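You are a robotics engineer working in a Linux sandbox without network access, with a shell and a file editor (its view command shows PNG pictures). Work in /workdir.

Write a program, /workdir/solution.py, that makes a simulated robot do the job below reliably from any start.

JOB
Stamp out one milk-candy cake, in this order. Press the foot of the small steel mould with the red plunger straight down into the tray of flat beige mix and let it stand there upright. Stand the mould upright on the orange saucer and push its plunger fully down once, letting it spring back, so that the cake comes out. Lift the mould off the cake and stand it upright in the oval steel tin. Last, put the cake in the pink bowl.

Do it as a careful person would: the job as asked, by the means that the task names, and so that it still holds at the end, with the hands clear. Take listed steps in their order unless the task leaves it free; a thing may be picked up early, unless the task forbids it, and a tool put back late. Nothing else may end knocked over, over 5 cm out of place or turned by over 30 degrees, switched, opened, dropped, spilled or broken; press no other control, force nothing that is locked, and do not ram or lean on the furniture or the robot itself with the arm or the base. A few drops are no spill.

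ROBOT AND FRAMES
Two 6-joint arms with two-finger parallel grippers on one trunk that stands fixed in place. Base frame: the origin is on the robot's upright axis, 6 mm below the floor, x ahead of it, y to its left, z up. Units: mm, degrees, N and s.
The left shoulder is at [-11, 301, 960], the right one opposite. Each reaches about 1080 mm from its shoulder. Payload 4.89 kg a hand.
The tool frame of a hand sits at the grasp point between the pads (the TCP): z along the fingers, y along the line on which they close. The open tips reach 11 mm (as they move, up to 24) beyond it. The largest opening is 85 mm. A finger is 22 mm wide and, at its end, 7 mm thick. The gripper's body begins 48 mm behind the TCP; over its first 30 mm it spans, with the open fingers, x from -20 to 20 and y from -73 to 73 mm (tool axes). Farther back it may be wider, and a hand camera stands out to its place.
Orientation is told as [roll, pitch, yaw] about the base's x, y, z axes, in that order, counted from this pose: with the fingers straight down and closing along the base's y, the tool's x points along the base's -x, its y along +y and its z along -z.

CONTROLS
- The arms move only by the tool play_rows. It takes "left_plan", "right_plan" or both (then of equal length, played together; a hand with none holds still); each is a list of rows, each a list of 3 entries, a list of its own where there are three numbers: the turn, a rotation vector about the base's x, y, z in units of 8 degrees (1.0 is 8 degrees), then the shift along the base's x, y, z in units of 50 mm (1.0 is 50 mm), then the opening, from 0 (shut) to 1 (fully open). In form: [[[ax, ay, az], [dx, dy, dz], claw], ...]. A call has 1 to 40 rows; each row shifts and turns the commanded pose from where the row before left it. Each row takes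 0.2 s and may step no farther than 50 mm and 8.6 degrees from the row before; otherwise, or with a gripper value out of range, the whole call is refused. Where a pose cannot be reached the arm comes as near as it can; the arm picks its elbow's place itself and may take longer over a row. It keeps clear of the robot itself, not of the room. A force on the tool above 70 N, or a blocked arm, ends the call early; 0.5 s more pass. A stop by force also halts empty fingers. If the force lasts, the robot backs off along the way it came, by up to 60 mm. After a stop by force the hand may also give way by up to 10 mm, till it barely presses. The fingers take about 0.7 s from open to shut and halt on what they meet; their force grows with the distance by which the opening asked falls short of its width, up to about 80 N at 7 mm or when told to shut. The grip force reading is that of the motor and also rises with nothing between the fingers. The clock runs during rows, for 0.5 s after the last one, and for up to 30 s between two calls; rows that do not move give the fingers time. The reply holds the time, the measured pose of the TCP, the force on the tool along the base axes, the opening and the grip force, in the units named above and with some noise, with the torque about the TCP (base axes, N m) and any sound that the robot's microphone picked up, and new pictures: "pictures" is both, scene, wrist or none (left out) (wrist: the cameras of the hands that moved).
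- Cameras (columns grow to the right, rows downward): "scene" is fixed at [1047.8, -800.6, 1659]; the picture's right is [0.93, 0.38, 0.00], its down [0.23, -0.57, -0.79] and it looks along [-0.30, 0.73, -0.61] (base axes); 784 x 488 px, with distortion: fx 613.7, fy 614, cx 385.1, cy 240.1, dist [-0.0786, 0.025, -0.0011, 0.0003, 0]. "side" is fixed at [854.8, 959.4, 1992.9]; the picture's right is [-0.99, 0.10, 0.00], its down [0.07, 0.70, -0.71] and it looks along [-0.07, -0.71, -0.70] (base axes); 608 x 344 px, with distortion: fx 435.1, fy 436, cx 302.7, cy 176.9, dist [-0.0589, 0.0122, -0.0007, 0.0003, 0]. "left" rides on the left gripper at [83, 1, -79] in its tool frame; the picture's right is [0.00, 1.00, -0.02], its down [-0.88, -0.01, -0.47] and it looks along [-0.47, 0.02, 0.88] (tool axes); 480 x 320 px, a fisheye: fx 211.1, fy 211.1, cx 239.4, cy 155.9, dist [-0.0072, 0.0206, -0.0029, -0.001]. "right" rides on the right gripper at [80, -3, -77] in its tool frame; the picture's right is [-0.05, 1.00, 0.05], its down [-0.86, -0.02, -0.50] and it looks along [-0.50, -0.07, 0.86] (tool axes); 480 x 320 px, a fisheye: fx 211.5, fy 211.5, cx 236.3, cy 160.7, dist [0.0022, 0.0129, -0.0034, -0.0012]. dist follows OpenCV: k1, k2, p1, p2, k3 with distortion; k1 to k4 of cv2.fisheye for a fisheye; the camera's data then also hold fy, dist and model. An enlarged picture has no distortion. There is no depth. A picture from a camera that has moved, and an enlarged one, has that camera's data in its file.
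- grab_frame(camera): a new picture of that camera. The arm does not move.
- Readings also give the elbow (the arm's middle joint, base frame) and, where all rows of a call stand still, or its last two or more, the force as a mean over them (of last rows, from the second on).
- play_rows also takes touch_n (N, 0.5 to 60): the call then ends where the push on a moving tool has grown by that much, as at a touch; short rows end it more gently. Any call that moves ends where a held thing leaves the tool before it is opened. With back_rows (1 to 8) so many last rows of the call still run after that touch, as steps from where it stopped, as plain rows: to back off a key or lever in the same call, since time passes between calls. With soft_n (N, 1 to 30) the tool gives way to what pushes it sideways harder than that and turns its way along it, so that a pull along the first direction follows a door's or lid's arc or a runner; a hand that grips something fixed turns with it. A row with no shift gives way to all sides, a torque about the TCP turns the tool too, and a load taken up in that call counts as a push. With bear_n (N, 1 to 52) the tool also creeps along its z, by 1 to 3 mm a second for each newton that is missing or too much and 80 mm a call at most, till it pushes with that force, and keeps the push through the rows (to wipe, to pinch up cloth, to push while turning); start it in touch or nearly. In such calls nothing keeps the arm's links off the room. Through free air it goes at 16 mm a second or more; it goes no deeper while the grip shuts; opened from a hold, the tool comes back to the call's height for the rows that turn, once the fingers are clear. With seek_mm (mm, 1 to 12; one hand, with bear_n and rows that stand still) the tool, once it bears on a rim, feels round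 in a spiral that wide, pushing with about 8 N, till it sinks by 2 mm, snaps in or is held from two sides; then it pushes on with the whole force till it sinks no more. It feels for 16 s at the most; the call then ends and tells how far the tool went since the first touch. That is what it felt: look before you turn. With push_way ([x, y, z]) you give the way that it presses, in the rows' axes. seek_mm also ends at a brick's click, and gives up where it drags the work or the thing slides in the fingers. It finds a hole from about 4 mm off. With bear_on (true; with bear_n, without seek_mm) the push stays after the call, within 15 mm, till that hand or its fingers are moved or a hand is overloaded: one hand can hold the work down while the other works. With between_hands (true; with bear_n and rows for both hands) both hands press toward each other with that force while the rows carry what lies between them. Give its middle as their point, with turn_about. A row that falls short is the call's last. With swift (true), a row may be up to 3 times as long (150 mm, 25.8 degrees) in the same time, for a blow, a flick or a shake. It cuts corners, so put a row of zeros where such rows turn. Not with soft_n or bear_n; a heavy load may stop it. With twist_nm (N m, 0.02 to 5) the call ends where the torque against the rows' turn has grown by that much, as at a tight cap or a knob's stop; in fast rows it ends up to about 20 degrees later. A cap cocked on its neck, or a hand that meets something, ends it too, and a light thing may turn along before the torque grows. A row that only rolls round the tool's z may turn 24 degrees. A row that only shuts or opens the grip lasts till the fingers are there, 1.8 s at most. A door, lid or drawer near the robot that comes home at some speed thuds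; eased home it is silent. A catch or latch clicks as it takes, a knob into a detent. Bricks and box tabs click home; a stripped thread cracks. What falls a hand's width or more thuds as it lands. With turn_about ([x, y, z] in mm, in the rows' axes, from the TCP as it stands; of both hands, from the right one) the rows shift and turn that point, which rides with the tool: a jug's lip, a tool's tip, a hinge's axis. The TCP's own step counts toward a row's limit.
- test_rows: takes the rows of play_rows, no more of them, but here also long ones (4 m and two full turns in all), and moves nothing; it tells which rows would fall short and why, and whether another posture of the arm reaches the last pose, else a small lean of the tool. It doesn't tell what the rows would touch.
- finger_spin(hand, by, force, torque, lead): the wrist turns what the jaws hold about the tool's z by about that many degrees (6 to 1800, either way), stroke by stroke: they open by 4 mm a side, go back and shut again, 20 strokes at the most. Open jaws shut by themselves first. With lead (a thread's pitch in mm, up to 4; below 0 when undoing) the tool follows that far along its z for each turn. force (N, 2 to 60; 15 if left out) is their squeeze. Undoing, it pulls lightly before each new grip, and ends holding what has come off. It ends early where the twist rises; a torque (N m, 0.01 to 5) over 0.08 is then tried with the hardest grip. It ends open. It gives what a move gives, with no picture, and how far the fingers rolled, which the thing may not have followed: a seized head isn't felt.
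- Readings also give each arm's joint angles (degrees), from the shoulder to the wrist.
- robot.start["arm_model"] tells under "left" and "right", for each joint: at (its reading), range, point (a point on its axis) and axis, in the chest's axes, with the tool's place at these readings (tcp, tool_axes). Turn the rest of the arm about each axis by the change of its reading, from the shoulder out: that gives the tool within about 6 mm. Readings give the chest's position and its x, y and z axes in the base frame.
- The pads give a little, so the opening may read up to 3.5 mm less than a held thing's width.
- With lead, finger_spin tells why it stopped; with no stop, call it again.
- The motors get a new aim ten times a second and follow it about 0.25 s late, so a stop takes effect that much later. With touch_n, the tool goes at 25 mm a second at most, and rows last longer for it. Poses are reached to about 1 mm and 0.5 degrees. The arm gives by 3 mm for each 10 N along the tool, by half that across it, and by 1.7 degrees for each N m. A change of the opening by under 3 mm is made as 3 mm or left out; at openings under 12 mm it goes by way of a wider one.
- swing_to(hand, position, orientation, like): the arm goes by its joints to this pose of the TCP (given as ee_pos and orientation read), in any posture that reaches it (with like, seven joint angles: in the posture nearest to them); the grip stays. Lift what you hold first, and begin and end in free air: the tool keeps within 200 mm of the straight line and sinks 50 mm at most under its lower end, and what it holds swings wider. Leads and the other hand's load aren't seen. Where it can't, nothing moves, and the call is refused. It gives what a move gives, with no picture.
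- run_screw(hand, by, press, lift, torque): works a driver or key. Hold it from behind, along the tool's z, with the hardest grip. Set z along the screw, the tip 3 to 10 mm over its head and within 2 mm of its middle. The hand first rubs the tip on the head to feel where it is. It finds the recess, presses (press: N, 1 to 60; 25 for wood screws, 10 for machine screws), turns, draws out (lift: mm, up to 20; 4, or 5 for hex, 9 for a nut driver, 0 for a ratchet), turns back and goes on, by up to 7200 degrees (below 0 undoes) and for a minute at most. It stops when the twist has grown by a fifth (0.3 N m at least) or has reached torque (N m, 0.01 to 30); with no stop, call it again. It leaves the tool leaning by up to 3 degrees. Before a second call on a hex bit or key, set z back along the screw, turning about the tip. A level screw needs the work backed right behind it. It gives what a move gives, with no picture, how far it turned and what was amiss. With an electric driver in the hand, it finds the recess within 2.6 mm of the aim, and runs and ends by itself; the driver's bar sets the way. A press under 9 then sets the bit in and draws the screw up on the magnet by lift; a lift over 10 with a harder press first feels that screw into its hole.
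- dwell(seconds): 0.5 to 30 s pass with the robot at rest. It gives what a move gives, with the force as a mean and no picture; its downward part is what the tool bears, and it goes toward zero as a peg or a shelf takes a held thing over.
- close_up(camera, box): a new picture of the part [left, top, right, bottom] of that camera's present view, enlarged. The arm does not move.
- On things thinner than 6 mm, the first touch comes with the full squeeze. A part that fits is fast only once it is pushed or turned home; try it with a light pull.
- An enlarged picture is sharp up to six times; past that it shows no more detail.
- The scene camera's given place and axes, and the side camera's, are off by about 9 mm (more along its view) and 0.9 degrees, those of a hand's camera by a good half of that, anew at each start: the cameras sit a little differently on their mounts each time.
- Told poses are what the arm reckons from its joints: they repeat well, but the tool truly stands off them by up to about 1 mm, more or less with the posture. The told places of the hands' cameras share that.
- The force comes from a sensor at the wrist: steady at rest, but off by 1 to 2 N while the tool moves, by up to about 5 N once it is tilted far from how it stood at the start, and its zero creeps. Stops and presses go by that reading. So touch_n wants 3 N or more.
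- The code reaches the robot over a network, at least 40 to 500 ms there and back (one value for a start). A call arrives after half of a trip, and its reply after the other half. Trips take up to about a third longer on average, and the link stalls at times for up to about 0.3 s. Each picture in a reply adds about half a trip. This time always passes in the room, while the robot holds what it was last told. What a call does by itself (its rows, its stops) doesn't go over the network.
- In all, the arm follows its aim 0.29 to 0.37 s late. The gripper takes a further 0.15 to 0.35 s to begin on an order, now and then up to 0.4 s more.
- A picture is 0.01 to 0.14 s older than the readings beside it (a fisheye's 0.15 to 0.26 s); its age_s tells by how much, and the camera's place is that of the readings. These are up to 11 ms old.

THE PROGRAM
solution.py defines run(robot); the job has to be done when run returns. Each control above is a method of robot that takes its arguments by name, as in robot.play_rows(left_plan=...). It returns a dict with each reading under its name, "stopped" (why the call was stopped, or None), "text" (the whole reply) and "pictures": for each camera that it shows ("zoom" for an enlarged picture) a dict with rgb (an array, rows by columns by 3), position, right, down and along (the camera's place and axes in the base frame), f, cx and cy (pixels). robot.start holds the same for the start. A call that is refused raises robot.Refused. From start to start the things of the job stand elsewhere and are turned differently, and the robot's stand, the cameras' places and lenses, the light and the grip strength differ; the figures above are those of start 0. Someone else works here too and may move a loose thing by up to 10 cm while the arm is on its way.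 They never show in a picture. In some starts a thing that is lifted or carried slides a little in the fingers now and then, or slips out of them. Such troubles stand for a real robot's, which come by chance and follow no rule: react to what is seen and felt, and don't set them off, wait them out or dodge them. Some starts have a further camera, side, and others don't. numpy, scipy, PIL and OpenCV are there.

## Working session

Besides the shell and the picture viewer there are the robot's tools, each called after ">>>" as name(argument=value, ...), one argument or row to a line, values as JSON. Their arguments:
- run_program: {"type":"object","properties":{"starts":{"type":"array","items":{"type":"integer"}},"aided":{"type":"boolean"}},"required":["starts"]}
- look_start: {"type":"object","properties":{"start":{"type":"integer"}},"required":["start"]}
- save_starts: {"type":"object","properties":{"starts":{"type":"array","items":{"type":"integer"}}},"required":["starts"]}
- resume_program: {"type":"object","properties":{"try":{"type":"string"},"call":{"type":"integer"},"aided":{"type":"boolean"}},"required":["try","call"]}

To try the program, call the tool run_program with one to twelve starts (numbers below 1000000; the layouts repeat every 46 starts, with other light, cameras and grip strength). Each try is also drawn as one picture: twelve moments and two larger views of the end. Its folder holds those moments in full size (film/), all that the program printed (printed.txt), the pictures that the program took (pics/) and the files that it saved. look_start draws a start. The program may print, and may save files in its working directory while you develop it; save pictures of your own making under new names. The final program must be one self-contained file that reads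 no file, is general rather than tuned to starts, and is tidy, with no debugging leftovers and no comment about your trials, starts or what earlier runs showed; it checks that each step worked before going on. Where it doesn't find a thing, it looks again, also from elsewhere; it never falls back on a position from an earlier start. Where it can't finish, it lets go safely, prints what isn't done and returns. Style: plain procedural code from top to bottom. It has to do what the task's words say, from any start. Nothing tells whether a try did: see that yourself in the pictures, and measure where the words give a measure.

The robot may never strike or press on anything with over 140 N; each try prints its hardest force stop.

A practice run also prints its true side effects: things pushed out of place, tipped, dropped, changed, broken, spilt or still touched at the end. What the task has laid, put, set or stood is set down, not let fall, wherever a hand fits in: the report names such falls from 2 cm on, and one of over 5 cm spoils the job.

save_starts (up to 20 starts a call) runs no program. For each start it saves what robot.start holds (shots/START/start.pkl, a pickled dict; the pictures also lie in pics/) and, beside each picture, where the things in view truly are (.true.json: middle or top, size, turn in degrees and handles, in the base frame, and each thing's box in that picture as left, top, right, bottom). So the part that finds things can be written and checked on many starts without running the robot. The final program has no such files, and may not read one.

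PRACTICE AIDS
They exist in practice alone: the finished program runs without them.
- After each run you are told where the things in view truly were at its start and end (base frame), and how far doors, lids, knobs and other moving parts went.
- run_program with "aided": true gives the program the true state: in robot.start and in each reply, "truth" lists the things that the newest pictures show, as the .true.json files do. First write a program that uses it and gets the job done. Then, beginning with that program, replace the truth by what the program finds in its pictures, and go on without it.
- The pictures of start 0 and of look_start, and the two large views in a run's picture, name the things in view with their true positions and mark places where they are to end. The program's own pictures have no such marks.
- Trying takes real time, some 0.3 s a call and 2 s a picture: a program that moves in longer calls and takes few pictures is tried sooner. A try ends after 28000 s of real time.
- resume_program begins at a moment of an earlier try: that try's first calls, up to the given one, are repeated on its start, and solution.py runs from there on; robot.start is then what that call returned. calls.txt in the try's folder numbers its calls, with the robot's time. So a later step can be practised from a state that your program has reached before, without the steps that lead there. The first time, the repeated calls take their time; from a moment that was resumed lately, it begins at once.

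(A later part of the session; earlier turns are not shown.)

View /tmp/m.png

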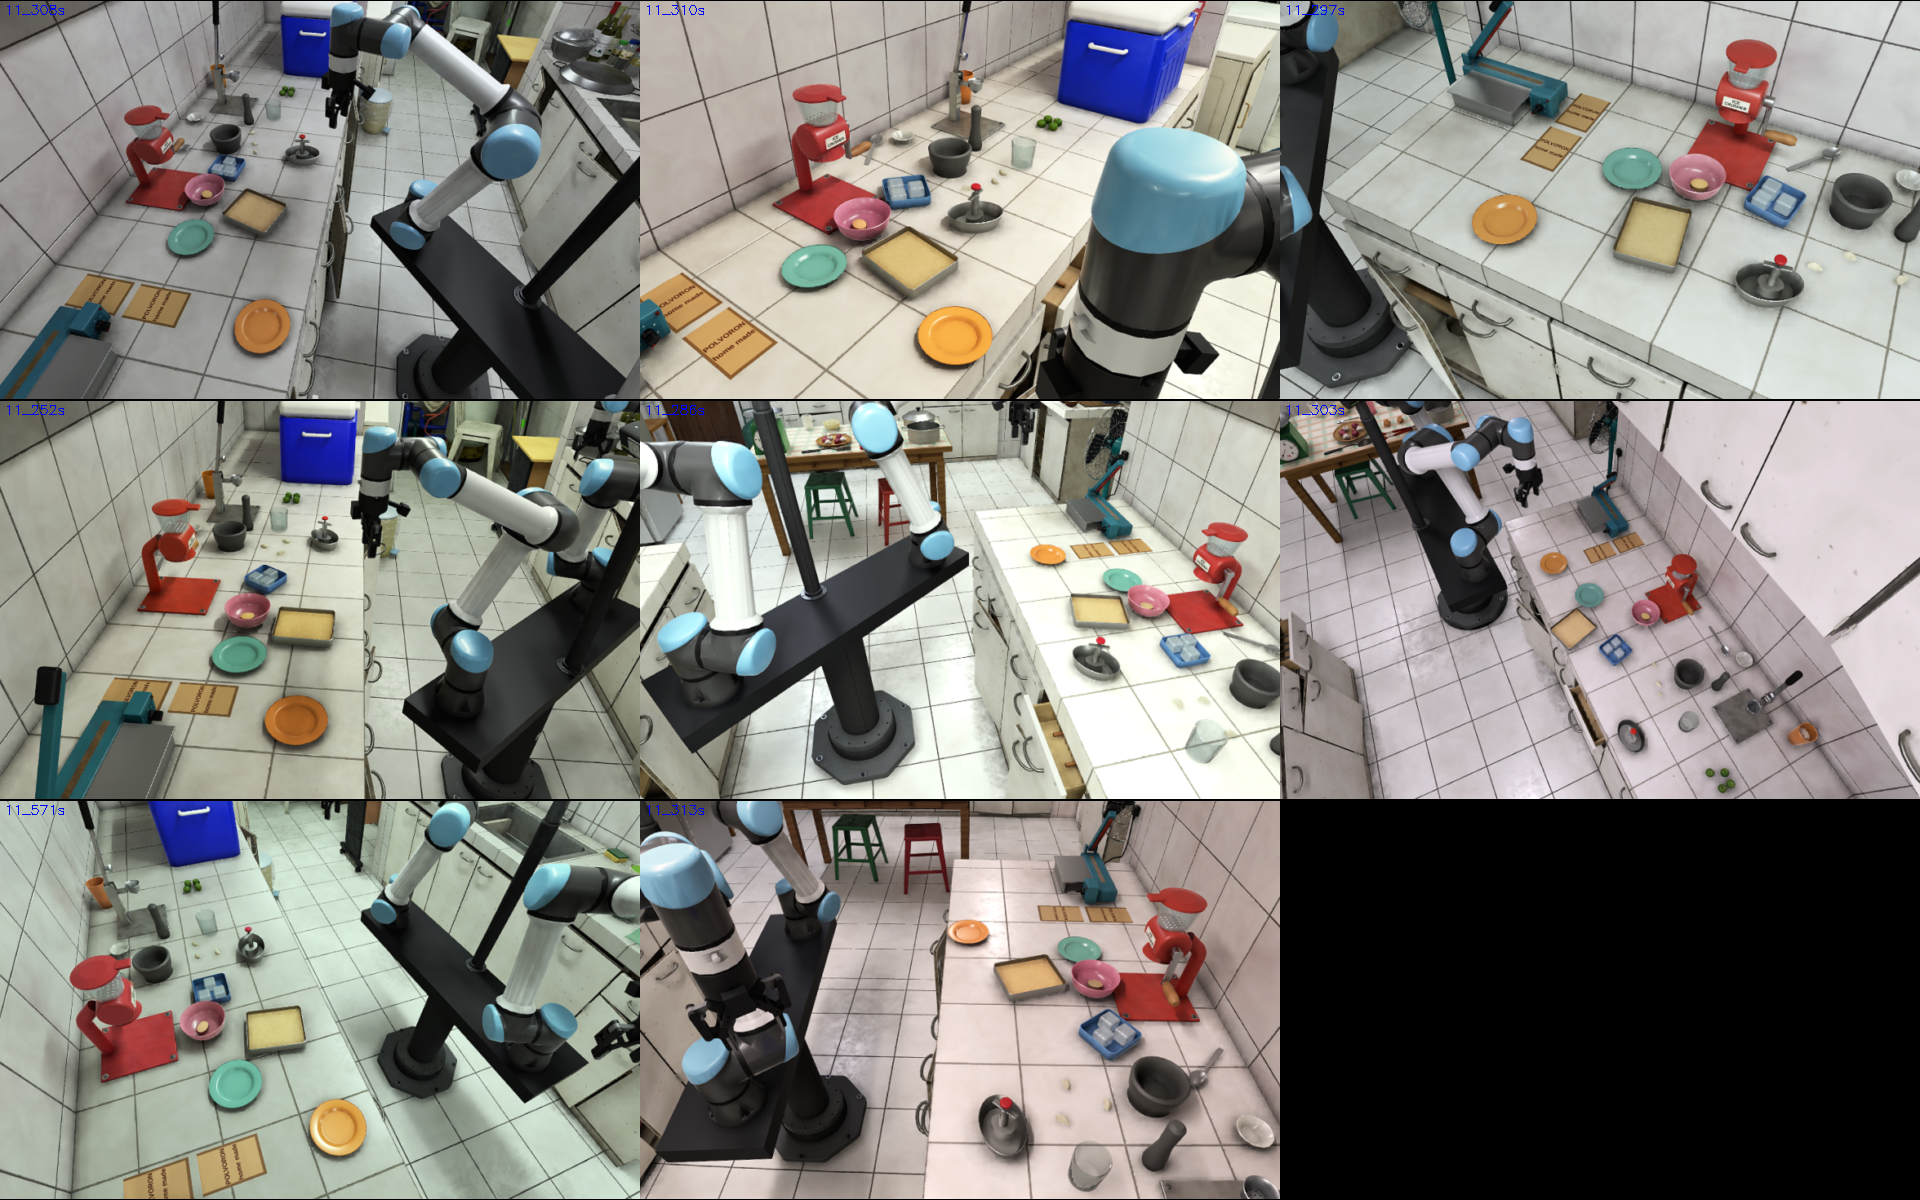

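```bash
cd /workdir && sed -n 520,1010p solution.py
```

```text
    """Play steps of (turn, shift) at the hand's present opening. Returns whether the hand was stopped."""
    rows = [[list(np.divide(turn, 8.0)), list(np.divide(shift, 50.0)), world.opening[hand] / FULL_OPENING]
            for turn, shift in steps]
    for first in range(0, len(rows), 40):
        world.reading = world.robot.play_rows(**{hand + '_plan': rows[first:first + 40]}, **limits)
        if world.reading['stopped']:
            return True
    return False


def standing_still(count):
    return [(np.zeros(3), np.zeros(3))] * count


def grip(hand, opening):
    """Bring the fingers to an opening. Returns the width and the force that they then read."""
    world.opening[hand] = opening
    for _ in range(3):
        if not play(hand, standing_still(4)):
            break
    return world.reading[hand + '_gripper_width'], world.reading[hand + '_gripper_force']


def steps_between(start, goal, stride):
    """Steps along the straight line between two poses, kept within the arm's reach."""
    ends = [np.r_[end.tcp, posture(end).swing, end.tilt, end.bank] for end in (start, goal)]
    count = int(max(np.linalg.norm(goal.tcp - start.tcp) / stride, np.linalg.norm((ends[1] - ends[0])[3:]) / 7)) + 1
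    for _ in range(TRIES):
        way = [within_reach(swung(goal.hand, point[:3], *point[3:])) for point in np.linspace(*ends, count + 1)[1:-1]]
        steps = [(Rotation.from_matrix(after.axes @ before.axes.T).as_rotvec(degrees=True), after.tcp - before.tcp)
                 for before, after in zip([start, *way], [*way, goal])]
        if (np.linalg.norm(steps, axis=2) < (8.4, 49.0)).all():
            return steps
        count += 1 + count // 4
    raise Mishap('the arm has no smooth way to its goal')


def glide(goal, stride=40.0, **limits):
    """Move straight to a pose, and make sure that the hand is there."""
    goal = within_reach(goal)
    for _ in range(2):
        if play(goal.hand, steps_between(hand_pose(goal.hand), goal, stride) + standing_still(2), **limits):
            raise Mishap(world.reading['stopped'])
        miss = np.linalg.norm(hand_pose(goal.hand).tcp - goal.tcp)
        if miss < 1.2:
            break
    if miss > 6:
        raise Mishap(f'the {goal.hand} hand fell {miss:.0f} mm short')


def feel_down(hand, depth, force):
    """Sink slowly by depth at most, until the push has grown by force. Returns whether it did."""
    count = int(depth / 1.2) + 1
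    return play(hand, [(np.zeros(3), -UP * depth / count)] * count, touch_n=force)


def feel_toward(goal, force):
    """Move slowly to a pose, until the push has grown by force. Returns whether it did."""
    return play(goal.hand, steps_between(hand_pose(goal.hand), within_reach(goal), 2.5), touch_n=force)


def press(hand):
    """From a light touch, press down for a moment with the 10 N or so that the arm's give makes of 5 mm."""
    play(hand, [(np.zeros(3), -2.5 * UP)] * 2 + standing_still(5) + [(np.zeros(3), 2.5 * UP)] * 2)


def rise(hand):
    """Lift the hand to the height at which it travels."""
    now = hand_pose(hand)
    lack = world.counter + TRAVEL_HEIGHT - now.tcp[2]
    if lack > 3:
        glide(moved(now, UP * lack) if world.holder == hand else drawn_back(now, -lack / now.axes[2, 2]), 15.0)


def parking_place(hand):
    return np.array([330.0, -SIDE[hand] * 600.0, SURVEY_Z])


def park(hand):
    """Take the hand high up beside its own shoulder, out of the other's way."""
    glide(swung(hand, parking_place(hand), 180.0, 0.0))
    world.parked.add(hand)


def travel(goal):
    """Move through free air to a pose above the things on the counter."""
    if OTHER_HAND[goal.hand] not in world.parked:
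        park(OTHER_HAND[goal.hand])
    if abs(posture(goal).swing - posture(hand_pose(goal.hand)).swing) > 185:
        park(goal.hand)
    world.parked.discard(goal.hand)
    glide(goal, 30.0 if world.holder else 45.0)


# ---------------------------------------------------------------- planning

@cache
def gripper_points(opening):
    """Points on the edges of the gripper's underside, in tool axes."""
    tip, face = finger_tip(opening), opening / 2
    lines = [[(-10, face, tip), (-10, face + 7, tip), (-11, face + 13, tip - 20), (-13.5, face + 14, tip - 38),
              (-13.5, face + 30, tip - 47), (-13.5, 69, -72), (-20, 38, -83), (-30, 24, -101)],
             [(10, face, tip), (10, face + 7, tip), (11, face + 13, tip - 20)],
             [(-19.5, face + 12, tip - 40), (-19.5, 18, -77)],
             [(-20, 0, -48), (-38, 0, -90), (-58, 20, -95), (-58, 20, -125), (-42, 0, -140), (-42, 0, -HAND_LENGTH)]]
    half = np.concatenate([np.linspace(a, b, 12) for line in lines for a, b in zip(line, line[1:])])
    return np.r_[half, half * (1, -1, 1)]


def extent(name):
    """The radius and the height of the upright cylinder that holds a thing."""
    if name == 'mould':
        return BAR_AXES[0] * world.scale, world.things[name].place[2] - world.counter + MOULD_HEIGHT * world.scale
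    return VESSELS[name].axes[0] * world.scale, VESSELS[name].rim * world.scale


def effort(goal, working_on=()):
    """How awkward a pose is: infinite where the arm can't take it or would touch another known thing."""
    arm = posture(goal)
    if arm.span > LONGEST_SPAN + 0.1 or arm.ahead < 200 or arm.link[2] < -0.65 or not wrist_allows(arm):
        return np.inf
    links = np.concatenate([np.linspace(a, b, 12) for a, b in zip(arm.joints, arm.joints[1:])])
    fingers = goal.tcp + gripper_points(STEM_OPENING) @ goal.axes.T
    room = links[:, 2].min() - world.counter - 60
    for name in world.things.keys() - {'cake', world.held}:
        radius, height = extent(name)
        for points, thickness in [(links, 55)] + [(fingers, 0)] * (name not in working_on):
            beside, above = apart(points, world.things[name].place) - radius, points[:, 2] - world.counter - height
            room = min(room, np.hypot(np.maximum(beside, 0), np.maximum(above, 0)).min() - thickness)
    other = OTHER_HAND[goal.hand]
    other_arm = np.linspace(world.base[other], parking_place(other), 4)
    arms_apart = apart(np.r_[links, [goal.tcp]], other_arm[:, None]).min()
    if room < 3 or arms_apart < 300:
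        return np.inf
    wrist_outward = np.hypot(*arm.joints[-1, :2]) - np.hypot(*goal.tcp[:2]) + HAND_LENGTH * np.hypot(*goal.axes[:2, 2])
    excesses = (arm.span - 770) / 40, (380 - arm.ahead) / 80, (25 - room) / 10, (420 - arms_apart) / 60
    return wrist_outward / 80 + np.maximum(excesses, 0).sum()


def detour(goal):
    """How far the robot has to go from where it is to take up a pose."""
    return abs(posture(goal).swing - posture(hand_pose(goal.hand)).swing) / 400 + 0.3 * (goal.hand in world.parked)


def same_side(a, b):
    """Whether the hand gets from one pose to the other without turning all the way round."""
    return (posture(a).swing < 180) == (posture(b).swing < 180)


def cheapest(options):
    """The choice of least cost among (cost, choice), or None if none is possible."""
    cost, choice = min(options, key=lambda option: option[0], default=(np.inf, None))
    return choice if np.isfinite(cost) else None


def required(plan, what):
    if plan is None:
        raise Stuck(f'no arm can {what}')
    return plan


def inside_counter(place):
    """How far a place lies within the part of the counter that is certain, because things stand or stood on it."""
    places = np.array([world.mould_stood] + [world.things[name].place for name in VESSELS])
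    return cv2.pointPolygonTest(cv2.convexHull(places[:, :2].astype(np.float32)), tuple(place[:2]), True) + 55


def station(like, place, z):
    """The pose at height z, swung like the given one, from which the camera sees place past the fingers.

    A held mould hides much more, so the hand then stops well short of the place, on its way and over the counter.
    """
    hand, swing = like.hand, posture(like).swing
    if world.held == 'mould':
        stops = [swung(hand, np.r_[place[:2], z] - 180 * level(like.heading + aside), swing, like.tilt)
                 for aside in range(-65, 66, 13)]
        return min(stops, key=lambda stop: apart(stop.tcp, hand_pose(hand).tcp) - 3 * min(inside_counter(stop.tcp), 55)
                   - 10 * min(posture(stop).span, SHORTEST_SPAN + 30))
    camera, sight = like.axes @ CAMERA_MOUNT, like.axes @ CLEAR_SIGHT
    return swung(hand, place - camera - sight * (place[2] - camera[2] - z) / sight[2], swing, like.tilt)


def viewpoint(place, unlike=None):
    """A good pose for looking at place, turned away from the pose unlike. A load stays level and low."""
    hands, tilts, z, options = HANDS, (45.0, 25.0), SURVEY_Z, []
    if world.holder:
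        hands, tilts, z = [world.holder], [hand_pose(world.holder).tilt], world.counter + TRAVEL_HEIGHT
    for hand, swing, tilt in product(hands, SWINGS[::2], tilts):
        wanted = station(swung(hand, place, swing, tilt), place, z)
        view = within_reach(wanted)
        alike = unlike is not None and abs(wrap(view.heading - unlike.heading)) < 35
        options.append((effort(view) + apart(view.tcp, wanted.tcp) / 50 + detour(view) + 5 * alike, view))
    return cheapest(options)


def stem_pose(like, foot):
    """The pose, turned like the given one, in which the fingers hold the stem of a mould that stands at foot."""
    crossing = foot + UP * (FOOT_HEIGHT * world.scale + 17.5)
    return drawn_back(pose(like.hand, crossing, like.heading, like.tilt), STEM_CROSSING)


def stem_effort(goal, vessel):
    """The effort of holding the stem at a pose and of lifting the foot from there over the vessel's rim."""
    lift = 12 + (VESSELS[vessel].rim - VESSELS[vessel].floor if vessel else 25) * world.scale
    ways = goal, moved(goal, UP * lift), within_reach(drawn_back(goal, 150))
    return max(effort(way, ('mould', vessel)) for way in ways)


def settings(hand, tilt, swing, foot, vessel):
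    """The ways, as (cost, pose), to stand the mould at foot when it is held with this tilt and swing."""
    goals = [(stem_pose(swung(hand, foot, other, tilt), foot), other) for other in SWINGS]
    return [(stem_effort(goal, vessel) + abs(other - swing) / 150, goal) for goal, other in goals
            if (other < 180) == (swing < 180)]


def plan_mould_grasp(vessel):
    """The best grasp of the mould for taking it to a vessel, with the bar along or across the fingers if it can."""
    mould, options = world.things['mould'], []
    for hand, tilt, quarter, slack in product(HANDS, (45.0, 50.0), range(4), (0, -7, 7, -15, 15, -25, 25, -38, 38)):
        grasp = stem_pose(pose(hand, mould.place, mould.yaw + 90 * quarter + slack, tilt), mould.place)
        cost = stem_effort(grasp, vessel_under(mould.place)) + (slack / 7) ** 2 + (tilt - 45) / 4 + detour(grasp)
        if np.isfinite(cost):
            onward = settings(hand, tilt, posture(grasp).swing, world.things[vessel].place, vessel)
            options.append((cost + min(30, *(option[0] for option in onward)), grasp))
    return cheapest(options)


def headroom(goal, opening):
    """How far the hand and its camera stay above the counter and the vessels' floors and walls."""
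    underside = gripper_points(round(opening))
    camera = CAMERA_MOUNT + np.array(list(product((-18, 18), repeat=3)))
    points = goal.tcp + np.r_[underside, underside * (-1, 1, 1), camera] @ goal.axes.T
    ground = [np.interp(out_from_middle(name, points), (shape.flat, 0.93, 1.05, 1.06),
                        (shape.floor, shape.rim, shape.rim, 0)) for name, shape in VESSELS.items()]
    return (points[:, 2] - world.counter - np.max(ground, 0) * world.scale).min()


def slanted_holds(hand, foot, axis, slant):
    """The ways, as (cost, pose), to hold at a slant the stem of a mould that points from foot along axis."""
    lean, options = Rotation.align_vectors([axis], [UP])[0].as_matrix(), []
    crossing = foot + axis * (FOOT_HEIGHT * world.scale + np.interp(abs(slant), (55, 115), (17.5, 33.0)))
    for turn in range(0, 360, 8):
        axes = lean @ pose(hand, foot, turn, slant).axes
        if axes[2, 2] < -0.4 and abs(axes[2, 1]) < 0.8:
            hold = drawn_back(pose_with_axes(hand, crossing, axes), STEM_CROSSING)
            lack = max(0.0, 2.0 - headroom(hold, TIGHT_OPENING))
            hold = drawn_back(hold, lack)
            if lack < 6:
                cost = max(effort(way, world.things) for way in (hold, drawn_back(hold, 30), moved(hold, UP * 20)))
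                options.append((cost + lack / 2 + 2 * abs(axes[2, 1]), hold))
    return options


def plan_righting(foot, axis, slants):
    """The ways, as (cost, (pose, slant)), to take hold of a mould that points from foot along axis."""
    return [(cost + abs(abs(slant) - 62) / 30, (hold, slant))
            for hand, slant in product(HANDS, slants) for cost, hold in slanted_holds(hand, foot, axis, slant)]


def plan_standing(grasp, spot):
    """The best pose for standing the toppled mould, taken with this grasp, on a spot."""
    holds = slanted_holds(grasp.hand, spot, UP, RIGHTING_SLANTS[0])
    return cheapest([(cost + 4 * (not same_side(hold, grasp)), hold) for cost, hold in holds])


def plan_laying(grasp, slant, spot):
    """The best pose for laying the held mould flat on a spot, turned so that it can be righted from there."""
    options = []
    for heading in range(0, 360, 30):
        axis = unit(level(heading) - 0.1 * UP)
        foot = spot + (FOOT_AXES[0] * UP - MOULD_HEIGHT / 2 * level(heading)) * world.scale
        onward = min([30] + [cost for cost, _ in plan_righting(foot, axis, RIGHTING_SLANTS[:1])])
        options += [(cost + onward + 4 * (not same_side(hold, grasp)), hold)
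                    for cost, hold in slanted_holds(grasp.hand, foot, axis, slant)]
    return cheapest(options)


def plan_push():
    """The best pose in which the lower edge of the shut fingers' tips rests on the middle of the knob."""
    top, options = world.things['mould'].place + UP * MOULD_HEIGHT * world.scale, []
    for hand, swing, tilt in product(HANDS, SWINGS, (45.0, 55.0)):
        push = swung(hand, top, swing, tilt)
        push = moved(push, -push.axes @ (-10.1, 0.0, finger_tip(0.0) - 0.9))
        ways = moved(push, UP * 12), within_reach(moved(drawn_back(push, 70), -UP * 20))
        options.append((max(effort(way, ('mould',)) for way in ways) + 3 * detour(push) + (tilt - 45) / 5, push))
    return cheapest(options)


def rise_over_bowl(points, margin):
    """How far points, given from the counter under the bowl's middle, must rise to clear the bowl by margin."""
    radii, heights = np.array(BOWL_PROFILE) * world.scale
    distance = np.hypot(points[:, 0], points[:, 1])
    wall = np.max([np.interp(distance + shift, radii, heights) for shift in (-margin, 0, margin)], 0)
    return (wall + margin - points[:, 2]).max()


def releases(hand, grasp_tilt, width):
    """The ways, as (cost, pose), to let go of the cake as low in the bowl as the hand gets without touching it."""
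    bowl, options = above_counter(world.things['bowl'].place, 0.0), []
    middle, over_rim = cake_in_hand(grasp_tilt, width), VESSELS['bowl'].rim * world.scale + 25
    edge = outline(np.full(2, np.mean(CAKE_AXES) * world.scale), 0, count=24)[0] - UP * CAKE_HEIGHT * world.scale / 2
    edge = edge @ pose(hand, bowl, 0.0, grasp_tilt).axes
    fingers = gripper_points(width + 8) - middle
    for tilt, beyond in product(np.arange(20.0, 56.0, 2.5), range(-32, 13, 4)):
        if abs(tilt - grasp_tilt) > 30:
            continue
        axes, ahead = pose(hand, bowl, 0.0, tilt).axes, beyond * level(0)
        height = max(rise_over_bowl(ahead + fingers @ axes.T, 3.0), rise_over_bowl(ahead + edge @ axes.T, 1.5))
        fall = height - (VESSELS['bowl'].floor + CAKE_HEIGHT / 2) * world.scale
        for swing in (14, 20, 28, 40, 55, 305, 320, 332, 340, 346) if fall < 44 else ():
            goal = swung(hand, bowl, swing, tilt)
            goal = moved(goal, UP * height + beyond * level(goal.heading) - goal.axes @ middle)
            entry = moved(goal, UP * (over_rim - height) - (36 + beyond) * level(goal.heading))
            cost = max(effort(goal, ('bowl',)), effort(entry, ('bowl',))) + fall / 4 + max(0, fall - 17) / 2
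            options.append((cost + abs(beyond) / 20 + (abs(tilt - grasp_tilt) / 15) ** 2, goal))
    return [option for option in options if np.isfinite(option[0])]


def plan_release(hand, grasp_tilt, width):
    """The best pose for letting go of the held cake in the bowl; None if the other hand would get much lower."""
    now = hand_pose(hand)
    own = [(cost, goal) for cost, goal in releases(hand, grasp_tilt, width) if same_side(goal, now)]
    return cheapest(own + [(max(cost + 4, 8), None) for cost, _ in releases(OTHER_HAND[hand], 35.0, width)])


def cake_in_hand(tilt, width):
    """The middle of the held cake in tool axes: the pads' lowest corners reach almost down to its underside."""
    corner = np.array([-8.0, 0.0, finger_tip(width) - 3.0])
    to_middle = np.array([np.interp(tilt, (25, 45), (5.0, 0.0)), 0.0, CAKE_HEIGHT * world.scale / 2 - 3.0 - 1.5])
    return corner + to_middle @ pose(None, UP, 0.0, tilt).axes


def cake_width(heading):
    """The cake's width between fingers that come with this heading."""
    cosine, sine = level(heading - world.things['cake'].yaw)[:2]
    return 2 * world.scale * world.things['cake'].size * np.hypot(CAKE_AXES[0] * sine, CAKE_AXES[1] * cosine)


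def cake_pose(like, place, width):
    """The pose, turned like the given one, in which the fingers hold a cake that lies at place."""
    middle = place + UP * CAKE_HEIGHT * world.scale / 2
    return pose(like.hand, middle - like.axes @ cake_in_hand(like.tilt, width), like.heading, like.tilt)


def plan_cake_grasp():
    """The best grasp of the cake for taking it to the bowl, across its narrow side if that can be."""
    cake, options = world.things['cake'], []
    narrow = cake_width(cake.yaw)
    for hand, tilt in product(HANDS, (10.0, 25.0, 35.0, 42.5, 50.0, 55.0)):
        grasps = []
        for swing in SWINGS:
            grasp = swung(hand, cake.place, swing, tilt)
            width = cake_width(grasp.heading)
            grasp = cake_pose(grasp, cake.place, width)
            ways = grasp, moved(grasp, UP * 20), within_reach(station(grasp, cake.place, world.counter + TRAVEL_HEIGHT))
            cost = max(effort(way, VESSELS) for way in ways) + (width - narrow) / 5 + abs(tilt - 25) / 30
            lack = max(0.0, -headroom(grasp, width + 12))
            if lack < 20:
                grasps.append((cost + lack, grasp))
        if cheapest(grasps):
            onward = sorted(releases(hand, tilt, narrow + 4), key=lambda option: option[0])
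            for cost, grasp in grasps:
                cost += next((more for more, goal in onward if same_side(goal, grasp)), 50)
                options.append((cost + detour(grasp), grasp))
    return cheapest(options)


# ---------------------------------------------------------------- finding things

def placed(cam, camera):
    """The picture with its camera's place corrected."""
    if camera in world.camera_error:
        return dict(cam, position=cam['position'] + hand_pose(camera).axes @ world.camera_error[camera])
    return cam


def picture(camera):
    """A new balanced picture. An empty hand first checks its camera's place against its pads."""
    wide = balanced(world.robot.grab_frame(camera=camera)['pictures'][camera])
    if camera in HANDS and camera not in world.camera_error and world.opening[camera] == LOOK_OPENING:
        pads = world.robot.close_up(camera=camera, box=[140, 170, 340, 290])['pictures']['zoom']
        now = hand_pose(camera)
        error = camera_error(balanced(pads, wide['white']), now.tcp, now.axes, world.reading[camera + '_gripper_width'])
        if error is not None:
            world.camera_error[camera] = error
    return placed(wide, camera)


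def enlarged(camera, wide, place, radius):
    """An enlarged picture of the surroundings of a place that the wide picture shows, with the same colours."""
    half = max(20.0, radius * wide['f'] / np.linalg.norm(place - wide['position']))
    size = wide['rgb'].shape[1::-1]
    pixel = np.clip(project(wide, place), 0, size)
    box = [int(value) for value in np.r_[np.maximum(pixel - half, 0), np.minimum(pixel + half, size)]]
    close = placed(world.robot.close_up(camera=camera, box=box)['pictures']['zoom'], camera)
    colour, wanted = (top_view(cam, place, 40, 2.0)[0].mean((0, 1)) + 1e-3 for cam in (close, wide))
    return balanced(close, colour / wanted)


def out_from_middle(name, places):
    """How far places lie from a vessel's middle, seen from above: 1 on its rim."""
    vessel = world.things[name]
    offsets = (places - vessel.place) @ np.array([level(vessel.yaw), level(vessel.yaw + 90)]).T
    return np.linalg.norm(offsets / VESSELS[name].axes, np.inf if name == 'tray' else 2, axis=-1) / world.scale


def vessel_under(place):
    """The name of the vessel that has this place within its rim, or None."""
    return next((name for name in VESSELS if name in world.things and out_from_middle(name, place) < 0.9), None)


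def floor_under(place):
    """The place on the counter or on a vessel's floor that lies straight below."""
    vessel = vessel_under(place)
    return above_counter(place, VESSELS[vessel].floor * world.scale if vessel else 0.0)


def see_knob(hand, near):
    """The knob's place by its direction and apparent size, with the enlarged and the wide picture of it; or None."""
    wide = picture(hand)
    for guess in knob_candidates(wide, near, 170, near[2] - world.counter)[:2]:
        close = enlarged(hand, wide, guess, 55)
        found = knob_outline(close, guess)
        if found:
            middle, half_axes = found
            origin = close['position']
            line = (middle - origin) * KNOB_RADIUS * world.scale / half_axes[1]
            return SimpleNamespace(place=origin + line, origin=origin, line=line, close=close, wide=wide)
    return None


def sight_knob(view, near, z):
    """From three views at height z: the knob's place, its size against the expected, and the pictures; or None."""
    view, sights, meetings = within_reach(station(view, near, z)), [], []
    for aside, back in ((-55, 0), (0, 70), (55, 0)):
        travel(moved(view, aside * view.axes[:, 1] - back * level(view.heading)))
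        sights += filter(None, [see_knob(view.hand, near)])
    for a, b in combinations(sights, 2):
        stretch = np.linalg.lstsq(np.array([a.line, -b.line]).T, b.origin - a.origin, rcond=None)[0]
        ends = a.origin + stretch[0] * a.line, b.origin + stretch[1] * b.line
        if np.abs(stretch - 1).max() < 0.2 and np.linalg.norm(ends[0] - ends[1]) < 3:
            meetings.append([*np.mean(ends, 0), stretch.mean()])
    if not meetings:
        return None
    meeting = np.median(meetings, 0)
    return meeting[:3], meeting[3], [sight.wide for sight in sights]


def see_mould(hand, near):
    """The mould as the hand sees it, if it stands upright with its plunger up."""
    knob = see_knob(hand, near + UP * KNOB_HEIGHT * world.scale)
    if knob is None:
        return None
    foot = floor_under(knob.place)
    if abs(knob.place[2] - foot[2] - KNOB_HEIGHT * world.scale) > 3 + 0.03 * np.linalg.norm(knob.line):
        return None
    foot[:2] = at_height(knob.close, knob.place, foot[2] + KNOB_HEIGHT * world.scale)[:2]
    return SimpleNamespace(place=foot, upright=True, yaw=mould_yaw(knob.close, foot))


def see_cake(hand, near):
    """The cake as the hand sees it, if it lies flat."""
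    wide = picture(hand)
    rough = match_shape(wide, 'cake', near, 130, 1.2, sizes=(0.96, 1.02))
    if rough.score < LEAST_MATCH:
        return None
    close = enlarged(hand, wide, rough.place + UP * CAKE_HEIGHT * world.scale, 60)
    cake = match_shape(close, 'cake', rough.place, 10, 0.6)
    return cake if cake.score > LEAST_CAKE_MATCH else None


def see_vessel(hand, name, near):
    """A vessel as the hand sees it. Right under a held thing, only the far half of its rim counts."""
    wide, now = picture(hand), hand_pose(hand)
    facing = now.heading if world.held == 'cake' or (world.held and apart(now.tcp, near) < 50) else None
    rough = match_shape(wide, name, near, 130, 2.5, facing=facing)
    return match_shape(wide, name, rough.place, 6, 1.2, facing=facing) if rough.score > LEAST_MATCH else None


def look(hand, name, near):
    """Look for a thing near a place with the hand as it stands. Returns whether it was seen."""
    if name == 'mould':
        thing = see_mould(hand, near)
    elif name == 'cake':
        thing = see_cake(hand, near)
    else:
        thing = see_vessel(hand, name, near)
    if thing:
        world.things[name] = thing
    return thing is not None
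```

```bash
cd /workdir && sed -n 1010,1550p solution.py
```

```text
def examine_mould(view, near):
    """Look closely for a mould that may stand, lean or lie near a place. Returns whether it was seen."""
    rough = see_knob(view.hand, near + UP * KNOB_HEIGHT * world.scale / 2)
    if rough is None:
        return False
    guess = at_height(rough.close, rough.place, np.clip(rough.place[2], world.counter + 10, world.counter + 130))
    found = sight_knob(view, guess, world.counter + TRAVEL_HEIGHT + 20)
    if found is None:
        return False
    knob, axis, score = mould_axis(found[2], found[0])
    foot = knob - axis * KNOB_HEIGHT * world.scale
    if (score < LEAST_MOULD_MATCH or axis[2] > 0.99) and look(view.hand, 'mould', floor_under(knob)):
        return True
    if score >= LEAST_MOULD_MATCH:
        world.things['mould'] = SimpleNamespace(place=foot, upright=False, axis=axis)
    return score >= LEAST_MOULD_MATCH


def overviews():
    """Wide pictures of the counter: from the fixed cameras, then from a hand at several places."""
    for hand in set(HANDS) - world.parked - {world.holder}:
        park(hand)
    for camera in ('scene', 'side'):
        if camera in world.robot.start['pictures']:
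            yield picture(camera)
    for heading in (0, 30, 60, -30, -60):
        view = viewpoint(above_counter(720 * level(heading), 0.0))
        if view:
            travel(view)
            yield picture(view.hand)


def rough_places(name):
    """Places where a thing may be: where it was last seen, then what the overviews show."""
    if name in world.things:
        yield world.things[name].place
    middle, within = (world.things['bowl'].place, 850) if 'bowl' in world.things else WHOLE_COUNTER
    for cam in overviews():
        if name == 'mould':
            yield from map(floor_under, knob_candidates(cam, middle, within, KNOB_HEIGHT * world.scale)[:2])
        else:
            match = match_shape(cam, name, middle, within, 2.0 if name == 'cake' else 3.0)
            if match.score > LEAST_MATCH:
                yield match.place


def find(name):
    """Find a thing wherever it is, looking at each likely place from two sides."""
    for place in rough_places(name):
        view = None
        for _ in range(2):
            view = viewpoint(place, view)
            if view:
                travel(view)
                if examine_mould(view, place) if name == 'mould' else look(view.hand, name, place):
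                    return
    raise Stuck(f'the {name} is not to be seen where and as it should be')


def unmoved(hand, name, tolerance):
    """Look at a thing again. Returns whether it is seen within tolerance of where it was."""
    before = world.things[name].place
    if look(hand, name, before):
        return apart(world.things[name].place, before) < tolerance
    rise(hand)
    find(name)
    return False


def bare_spot(hands):
    """A free place on the counter, between the things that stand on it, that these hands reach."""
    rims, options = np.empty((0, 3)), []
    for name, shape in VESSELS.items():
        vessel = world.things[name]
        rims = np.r_[rims, vessel.place + outline(shape.axes, vessel.yaw, name == 'tray')[0] * world.scale]
    middle = above_counter(rims.mean(0), 0.0)
    for x, y in product(range(-500, 501, 10), repeat=2):
        spot = middle + (x, y, 0)
        distance = max(apart(spot, world.base[hand]) for hand in hands)
        room, inside = apart(rims, spot).min(), inside_counter(spot)
        if 560 < distance < 1020 and room > 48 and inside > 35 and not vessel_under(spot):
            excesses = (distance - 800) / 100, (100 - room) / 35, (100 - inside) / 60
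            options.append((np.maximum(excesses, 0).sum(), spot))
    spot = required(cheapest(options), 'reach a free place')
    for limit in np.linspace(1.0, 1.6, TRIES):
        view = required(viewpoint(spot), 'look at the counter')
        travel(view)
        cam = picture(view.hand)
        options = [(cost + clutter(cam, other), other) for cost, other in options]
        spot = cheapest(options)
        if clutter(cam, spot) < limit:
            return spot
    raise Stuck('there is no free place on the counter')


def gauge_counter_roughly():
    """Get the counter's height from the bowl's apparent size: both go with the scale of the workplace."""
    for cam in overviews():
        bowl = match_shape(cam, 'bowl', *WHOLE_COUNTER, 3.0, np.arange(0.76, 1.3, 0.02))
        if bowl.score > LEAST_MATCH:
            rim = above_counter(bowl.place, VESSELS['bowl'].rim * world.scale)
            scale_per_depth = bowl.size * world.scale / (cam['position'][2] - rim[2])
            rim_height = COUNTER_HEIGHT + VESSELS['bowl'].rim
            world.scale = scale_per_depth * cam['position'][2] / (1 + scale_per_depth * rim_height)
            world.counter = COUNTER_HEIGHT * world.scale
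            bowl.place = above_counter(at_height(cam, rim, rim_height * world.scale), 0.0)
            world.things['bowl'] = bowl
            return
    raise Stuck('the bowl is not to be seen')


def gauge_counter():
    """Measure the scale and the counter's height on the knob."""
    for place in rough_places('mould'):
        guess = place + UP * KNOB_HEIGHT * world.scale
        view = viewpoint(guess)
        if view is None:
            continue
        travel(view)
        rough = see_knob(view.hand, guess)
        if rough is None or abs(rough.place[2] - guess[2]) > 140:
            continue
        found = sight_knob(view, rough.place, max(rough.place[2], guess[2]) + 85)
        if found:
            knob, size, _ = found
            world.scale *= size
            world.counter = knob[2] - KNOB_HEIGHT * world.scale
            if look(view.hand, 'mould', above_counter(knob, 0.0)):
                return
    raise Stuck('the mould is not to be seen')


def survey():
    """Find the counter and everything that the job needs. Returns whether all is found."""
    for hand in HANDS:
        park(hand)
    gauge_counter_roughly()
    for name in ('saucer', 'tray', 'tin'):
        place = next(rough_places(name), None)
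        if place is None:
            raise Stuck(f'the {name} is not to be seen')
        world.things[name] = SimpleNamespace(place=place, yaw=0.0)
    vessels, world.things = world.things, {}
    gauge_counter()
    world.mould_stood = world.things['mould'].place
    for name in sorted(vessels, key=lambda name: vessels[name].place[1] * -np.sign(world.things['mould'].place[1])):
        world.things[name] = vessels[name]
        find(name)
    return world.things.keys() == {'mould', *VESSELS}


# ---------------------------------------------------------------- the job

def let_go(hand, opening):
    grip(hand, opening)
    world.holder = world.held = None


def holds_something(hand):
    """Whether the fingers are kept from the opening that was asked of them."""
    return (world.reading[hand + '_gripper_width'] > max(world.opening[hand] + 0.2, 5.0)
            and world.reading[hand + '_gripper_force'] > 0.8)


def approach_station(grasp):
    """The pose at travel height from which the fingers come straight to the stem."""
    return drawn_back(grasp, (grasp.tcp[2] - world.counter - TRAVEL_HEIGHT) / grasp.axes[2, 2])


def close_on_stem(grasp):
    width, _ = grip(grasp.hand, 0.0)
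    if abs(width / (STEM_WIDTH * world.scale) - 1) > 0.25:
        raise Mishap(f'the fingers closed to {width:.0f} mm, not on the stem')
    world.holder, world.held, world.grasp = grasp.hand, 'mould', grasp


def pick_mould(vessel):
    """Take the mould by its stem, with the hand that best brings it to the vessel, and lift it."""
    for _ in range(TRIES):
        get_mould_upright()
        grasp = required(plan_mould_grasp(vessel), 'take hold of the mould')
        yaw = world.things['mould'].yaw
        travel(approach_station(grasp))
        if not unmoved(grasp.hand, 'mould', 4) or abs(wrap(world.things['mould'].yaw - yaw, 180)) > 5:
            continue
        world.opening[grasp.hand] = STEM_OPENING
        glide(drawn_back(stem_pose(grasp, world.things['mould'].place), 65), 25.0)
        if unmoved(grasp.hand, 'mould', 5):
            break
        rise(grasp.hand)
    else:
        raise Stuck('the mould does not stay in one place')
    grasp = stem_pose(grasp, world.things['mould'].place)
    glide(grasp, touch_n=6)
    close_on_stem(grasp)
    world.knob_in_hand = knob_in_hand(grasp.hand)
    glide(moved(grasp, UP * 30), 5.0)
    glide(lifted(grasp, CARRY_HEIGHT), 15.0)
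    return grasp.hand


def hangs_by_knob(hand):
    return world.reading[hand + '_gripper_width'] > (STEM_WIDTH / 2 + KNOB_RADIUS) * world.scale


def knob_in_hand(hand):
    """Where the held mould's knob is, in tool axes."""
    if not holds_something(hand):
        raise Mishap('the mould is not in the fingers')
    now, cam = hand_pose(hand), picture(hand)
    above_pads = 0.0 if hangs_by_knob(hand) else (KNOB_HEIGHT - FOOT_HEIGHT) * world.scale - 17.5
    knob = drawn_back(now, -STEM_CROSSING).tcp + UP * above_pads
    for _ in range(2):
        found = knob_outline(cam, knob)
        if found:
            middle, half_axes = found
            knob = cam['position'] + (middle - cam['position']) * KNOB_RADIUS * world.scale / half_axes[1]
    return (knob - now.tcp) @ now.axes


def slide_in_fingers(hand):
    """How far the held mould has slid since it was taken."""
    return hand_pose(hand).axes @ (knob_in_hand(hand) - world.knob_in_hand)


def keep_foot_clear(hand):
    """Lift the held mould by as much as it has slid down. Returns the height at which to carry it."""
    height = CARRY_HEIGHT + max(0.0, -slide_in_fingers(hand)[2])
    if hand_pose(hand).tcp[2] < world.counter + height - 5:
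        glide(lifted(hand_pose(hand), height), 15.0)
    return height


def right_mould():
    """Stand the toppled mould on a bare spot. If it lies badly for that, lay it down there another way round."""
    mould = world.things['mould']
    others = [(cost + 8, choice) for cost, choice in plan_righting(mould.place, mould.axis, OTHER_SLANTS)]
    grasp, slant = required(cheapest(plan_righting(mould.place, mould.axis, RIGHTING_SLANTS) + others),
                            'take hold of the toppled mould')
    hand, spot = grasp.hand, bare_spot([grasp.hand])
    goal = plan_standing(grasp, spot) if slant in RIGHTING_SLANTS else None
    goal = required(goal or plan_laying(grasp, slant, spot), 'lay the mould down')
    world.opening[hand] = TIGHT_OPENING
    travel(approach_station(grasp))
    glide(drawn_back(grasp, 30), 20.0, touch_n=5)
    feel_toward(grasp, 4)
    close_on_stem(grasp)
    glide(moved(grasp, UP * 30), 5.0)
    rise(hand)
    travel(lifted(goal, TRAVEL_HEIGHT))
    glide(moved(goal, UP * 60), 20.0)
    if not (feel_toward(moved(goal, UP * 15), 4) or feel_down(hand, 35, 4)):
        raise Mishap('the mould met nothing to rest on')
    let_go(hand, FULL_OPENING)
    mould.place = spot
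    glide(drawn_back(hand_pose(hand), 50), 5.0)
    rise(hand)


def get_mould_upright():
    for _ in range(TRIES):
        if world.things['mould'].upright:
            return
        try:
            right_mould()
        except Mishap as mishap:
            print('Trying again, because', mishap)
            empty_hands()
        find('mould')
    raise Stuck('the toppled mould does not come to stand again')


def lower_mould(goal, vessel):
    """Bring the held mould straight down on its foot. If it hangs by its knob, stop just short of pushing on that."""
    glide(moved(goal, UP * 45), 10.0)
    glide(moved(goal, UP * 8), touch_n=5)
    if hangs_by_knob(goal.hand):
        feel_down(goal.hand, 4, 3)
        return
    if not feel_down(goal.hand, 25, 10 if vessel == 'tray' else 4):
        raise Mishap('the mould met nothing to stand on')
    if vessel in ('tray', 'saucer') and not unmoved(goal.hand, vessel, 18):
        raise Mishap(f'the {vessel} is no longer under the mould')
    if vessel == 'tray':
        press(goal.hand)


def set_mould(hand, vessel):
    """Stand the held mould on the vessel, or on the counter if only the other arm reaches the vessel."""
    for _ in range(TRIES):
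        height, now = keep_foot_clear(hand), hand_pose(hand)
        tilt = 5.0 * round(now.tilt / 5)
        foot = world.things[vessel].place if vessel else bare_spot(HANDS)
        goal = cheapest(settings(hand, tilt, posture(now).swing, foot, vessel))
        if goal is None and vessel:
            vessel = None
            continue
        travel(station(required(goal, 'set the mould down'), foot, world.counter + height))
        if vessel is None or unmoved(hand, vessel, 6):
            break
    else:
        raise Stuck(f'the {vessel} does not stay in one place')
    goal = stem_pose(goal, world.things[vessel].place if vessel else foot)
    world.things['mould'].place = floor_under(drawn_back(goal, -STEM_CROSSING).tcp)
    travel(lifted(goal, keep_foot_clear(hand)))
    lower_mould(moved(goal, -slide_in_fingers(hand)), vessel)
    unpressed = vessel == 'tray' and hangs_by_knob(hand)
    let_go(hand, STEM_OPENING)
    glide(drawn_back(hand_pose(hand), 15), 5.0)
    rise(hand)
    for name in (vessel, 'mould') if vessel else ('mould',):
        unmoved(hand, name, 10)
    if unpressed:
        raise Mishap('the mould hung by its knob and could not be pressed into the mix')


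def stands_on(vessel):
    return not world.holder and world.things['mould'].upright and vessel_under(world.things['mould'].place) == vessel


def stand_mould(vessel):
    """Bring the mould straight down on the vessel's floor and leave it there. Returns whether it stands on it."""
    set_mould(world.holder or pick_mould(vessel), vessel)
    return stands_on(vessel)


def push_to_stop(push):
    """From 10 mm above the knob, push down until the hand sinks no more, and come back. Returns whether it did."""
    hand, stroke, step = push.hand, PLUNGER_TRAVEL * world.scale, (np.zeros(3), -2.0 * UP)
    count, depths = int((6 + stroke) / 2), []
    halted = play(hand, [step] * count)
    while not halted and max(depths, default=0) < stroke + 8 and len(depths) < 20:
        halted, count = play(hand, [step]), count + 1
        depths.append(push.tcp[2] - hand_pose(hand).tcp[2])
        stalled = len(depths) > 2 and depths[-1] - depths[-3] < 0.55 and depths[-1] > stroke - 6
        halted = halted or stalled or world.reading[hand + '_force'][2] > 58
    play(hand, [(np.zeros(3), 2.0 * UP)] * count)
    return halted


def push_plunger():
    """Push the plunger to its stop once, with the shut fingers. Returns whether that is done and it has sprung back."""
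    if 'cake' in world.things:
        return True
    if not stands_on('saucer') and not stand_mould('saucer'):
        return False
    push = required(plan_push(), 'push the plunger')
    view = moved(drawn_back(push, 70), -UP * 20)
    travel(view)
    if not unmoved(push.hand, 'mould', 2):
        return False
    grip(push.hand, 0.0)
    glide(moved(push, UP * 10), 15.0)
    if push_to_stop(push):
        mould = world.things['mould']
        world.things['cake'] = SimpleNamespace(place=mould.place, yaw=mould.yaw, size=1.0)
    world.opening[push.hand] = STEM_OPENING
    glide(view, 15.0)
    return unmoved(push.hand, 'mould', 5) and 'cake' in world.things


def pinch(hand, width):
    """Close on the cake step by step until it is held lightly. More than 1 mm under its width would dent it."""
    asked = width + 2.0
    for _ in range(2 * TRIES):
        reading, force = grip(hand, asked)
        if 1.2 < force < DENTING_FORCE and reading > asked + 0.65:
            return
        grip(hand, reading + 7)
        asked = min(reading - 0.8, asked - 0.1) if force < DENTING_FORCE else reading - 0.7
    raise Mishap('the fingers did not get hold of the cake')


def pick_cake():
    """Take the cake lightly between the finger tips, and lift it."""
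    for _ in range(TRIES):
        grasp = required(plan_cake_grasp(), 'take hold of the cake')
        hand, width = grasp.hand, cake_width(grasp.heading)
        world.opening[hand] = LOOK_OPENING
        travel(station(grasp, world.things['cake'].place, world.counter + TRAVEL_HEIGHT))
        if not unmoved(hand, 'cake', 5) or abs(cake_width(grasp.heading) - width) > 3:
            continue
        world.opening[hand] = width + 14
        glide(moved(cake_pose(grasp, world.things['cake'].place, width), UP * 35), 25.0)
        if unmoved(hand, 'cake', 6):
            break
        rise(hand)
    else:
        raise Stuck('the cake does not stay in one place')
    width = cake_width(grasp.heading)
    grasp = cake_pose(grasp, world.things['cake'].place, width)
    glide(moved(grasp, UP * 20), 5.0)
    if not feel_down(hand, 32, 3):
        raise Mishap('the finger tips met nothing beside the cake')
    grasp = moved(grasp, UP * (hand_pose(hand).tcp[2] + 3.0 - grasp.tcp[2]))
    glide(grasp)
    pinch(hand, width)
    world.holder, world.held, world.grasp = hand, 'cake', grasp
    glide(moved(grasp, UP * 25), 5.0)
    rise(hand)
    return hand


def hand_cake_over(hand, width):
    """Lay the held cake where the other hand can take it: back on the saucer, or else on the counter."""
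    spot, now = world.things['saucer'].place, hand_pose(hand)
    if max(apart(spot, base) for base in world.base.values()) > 950:
        spot = bare_spot(HANDS)
    goals = [cake_pose(swung(hand, spot, swing, tilt), spot, width)
             for swing, tilt in product(SWINGS, world.grasp.tilt + np.array([0.0, 8.0, 16.0]))]
    options = [(effort(goal, ('saucer',)) + detour(goal) + goal.tilt / 4, goal)
               for goal in goals if same_side(goal, now)]
    goal = required(cheapest(options), 'hand the cake over')
    travel(lifted(goal, TRAVEL_HEIGHT))
    glide(moved(goal, UP * 10), touch_n=4)
    feel_down(hand, 10, 3)
    return spot


def lower_cake(hand, width):
    """Bring the held cake down into the bowl, with an eye on the bowl all the way. Returns the place under it."""
    for _ in range(TRIES):
        rise(hand)
        goal, bowl = plan_release(hand, world.grasp.tilt, width), world.things['bowl'].place
        if goal is None:
            return hand_cake_over(hand, width)
        travel(station(goal, bowl, world.counter + TRAVEL_HEIGHT))
        if not unmoved(hand, 'bowl', 6):
            continue
        glide(lifted(goal, OVER_BOWL_HEIGHT), 20.0)
        if not unmoved(hand, 'bowl', 6):
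            continue
        goal = within_reach(moved(goal, world.things['bowl'].place - bowl))
        glide(lifted(goal, OVER_BOWL_HEIGHT - 10), 5.0)
        if not play(hand, steps_between(hand_pose(hand), within_reach(moved(goal, UP * 10)), 4.0), touch_n=4):
            play(hand, steps_between(hand_pose(hand), goal, 1.2), touch_n=3)
        if not holds_something(hand):
            raise Mishap('the cake is not in the fingers')
        if unmoved(hand, 'bowl', 10) and hand_pose(hand).tcp[2] < goal.tcp[2] + 12:
            return world.things['bowl'].place
    raise Stuck('the hand does not get down into the bowl')


def set_cake(hand):
    """Lay the held cake down, draw the hand back, and see where it lies."""
    width = world.reading[hand + '_gripper_width']
    spot = world.things['cake'].place = lower_cake(hand, width)
    let_go(hand, width + 8)
    glide(lifted(hand_pose(hand), OVER_BOWL_HEIGHT), 10.0)
    world.opening[hand] = LOOK_OPENING
    travel(station(hand_pose(hand), spot, world.counter + TRAVEL_HEIGHT))
    for name in ('bowl', 'cake') if vessel_under(spot) == 'bowl' else ('cake',):
        unmoved(hand, name, 10)


def cake_in_bowl():
    return not world.holder and vessel_under(world.things['cake'].place) == 'bowl'


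def put_cake_in_bowl():
    if not cake_in_bowl():
        set_cake(world.holder or pick_cake())
    return cake_in_bowl()


def recover():
    """Get the hands clear after a step went wrong. What is still held stays in the fingers; what fell is looked for."""
    lost = world.held if world.holder and not holds_something(world.holder) else None
    if lost:
        world.things[lost].place = floor_under(hand_pose(world.holder).tcp)
        world.to_find = ['bowl', 'cake'] if lost == 'cake' else ['mould']
        world.holder = world.held = None
    for hand in set(HANDS) - world.parked:
        if world.holder != hand:
            grip(hand, max(STEM_OPENING, world.opening[hand]))
        rise(hand)
    while world.to_find:
        find(world.to_find[0])
        world.to_find.pop(0)


def persist(step, *arguments):
    """Repeat a step until it tells that it has worked."""
    upset = False
    for _ in range(TRIES):
        try:
            if upset:
                recover()
            upset = False
            if step(*arguments):
                return
        except Mishap as mishap:
            print('Trying again, because', mishap)
            upset = True
    raise Stuck('a step went wrong too often')


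def empty_hands():
    """Put what is still held back where it was taken, and lift the hands."""
    for hand in set(HANDS) - world.parked:
        if world.holder == hand and holds_something(hand):
            rise(hand)
            travel(lifted(world.grasp, TRAVEL_HEIGHT))
            feel_toward(moved(world.grasp, -UP * 5), 4)
        let_go(hand, np.clip(world.reading[hand + '_gripper_width'] + 10, TIGHT_OPENING, LOOK_OPENING))
        rise(hand)


def run(robot):
    start = robot.start
    world.robot, world.reading = robot, start
    world.base = {hand: np.add(start['chest position'], start['arm_model'][hand]['point'][0]) for hand in HANDS}
    world.opening = {hand: LOOK_OPENING for hand in HANDS}
    world.parked, world.camera_error, world.things, world.to_find = set(), {}, {}, []
    world.holder = world.held = None
    world.scale = 0.95
    world.counter = COUNTER_HEIGHT * world.scale
    to_do = ['pressing the mould into the mix', 'standing it on the saucer', 'pushing its plunger',
             'standing it in the tin', 'putting the cake in the bowl']
    try:
        persist(survey)
        persist(stand_mould, 'tray')
        to_do.pop(0)
        persist(stand_mould, 'saucer')
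        to_do.pop(0)
        persist(push_plunger)
        to_do.pop(0)
        persist(stand_mould, 'tin')
        to_do.pop(0)
        persist(put_cake_in_bowl)
        print('Done: the mould stands in the tin and the cake lies in the bowl.')
    except Exception as trouble:
        print(f'Not done: {", ".join(to_do)}; {trouble}.')
    try:
        empty_hands()
        for hand in set(HANDS) - world.parked:
            park(hand)
    except Exception as trouble:
        print(f'The hands are not clear: {trouble}.')
```

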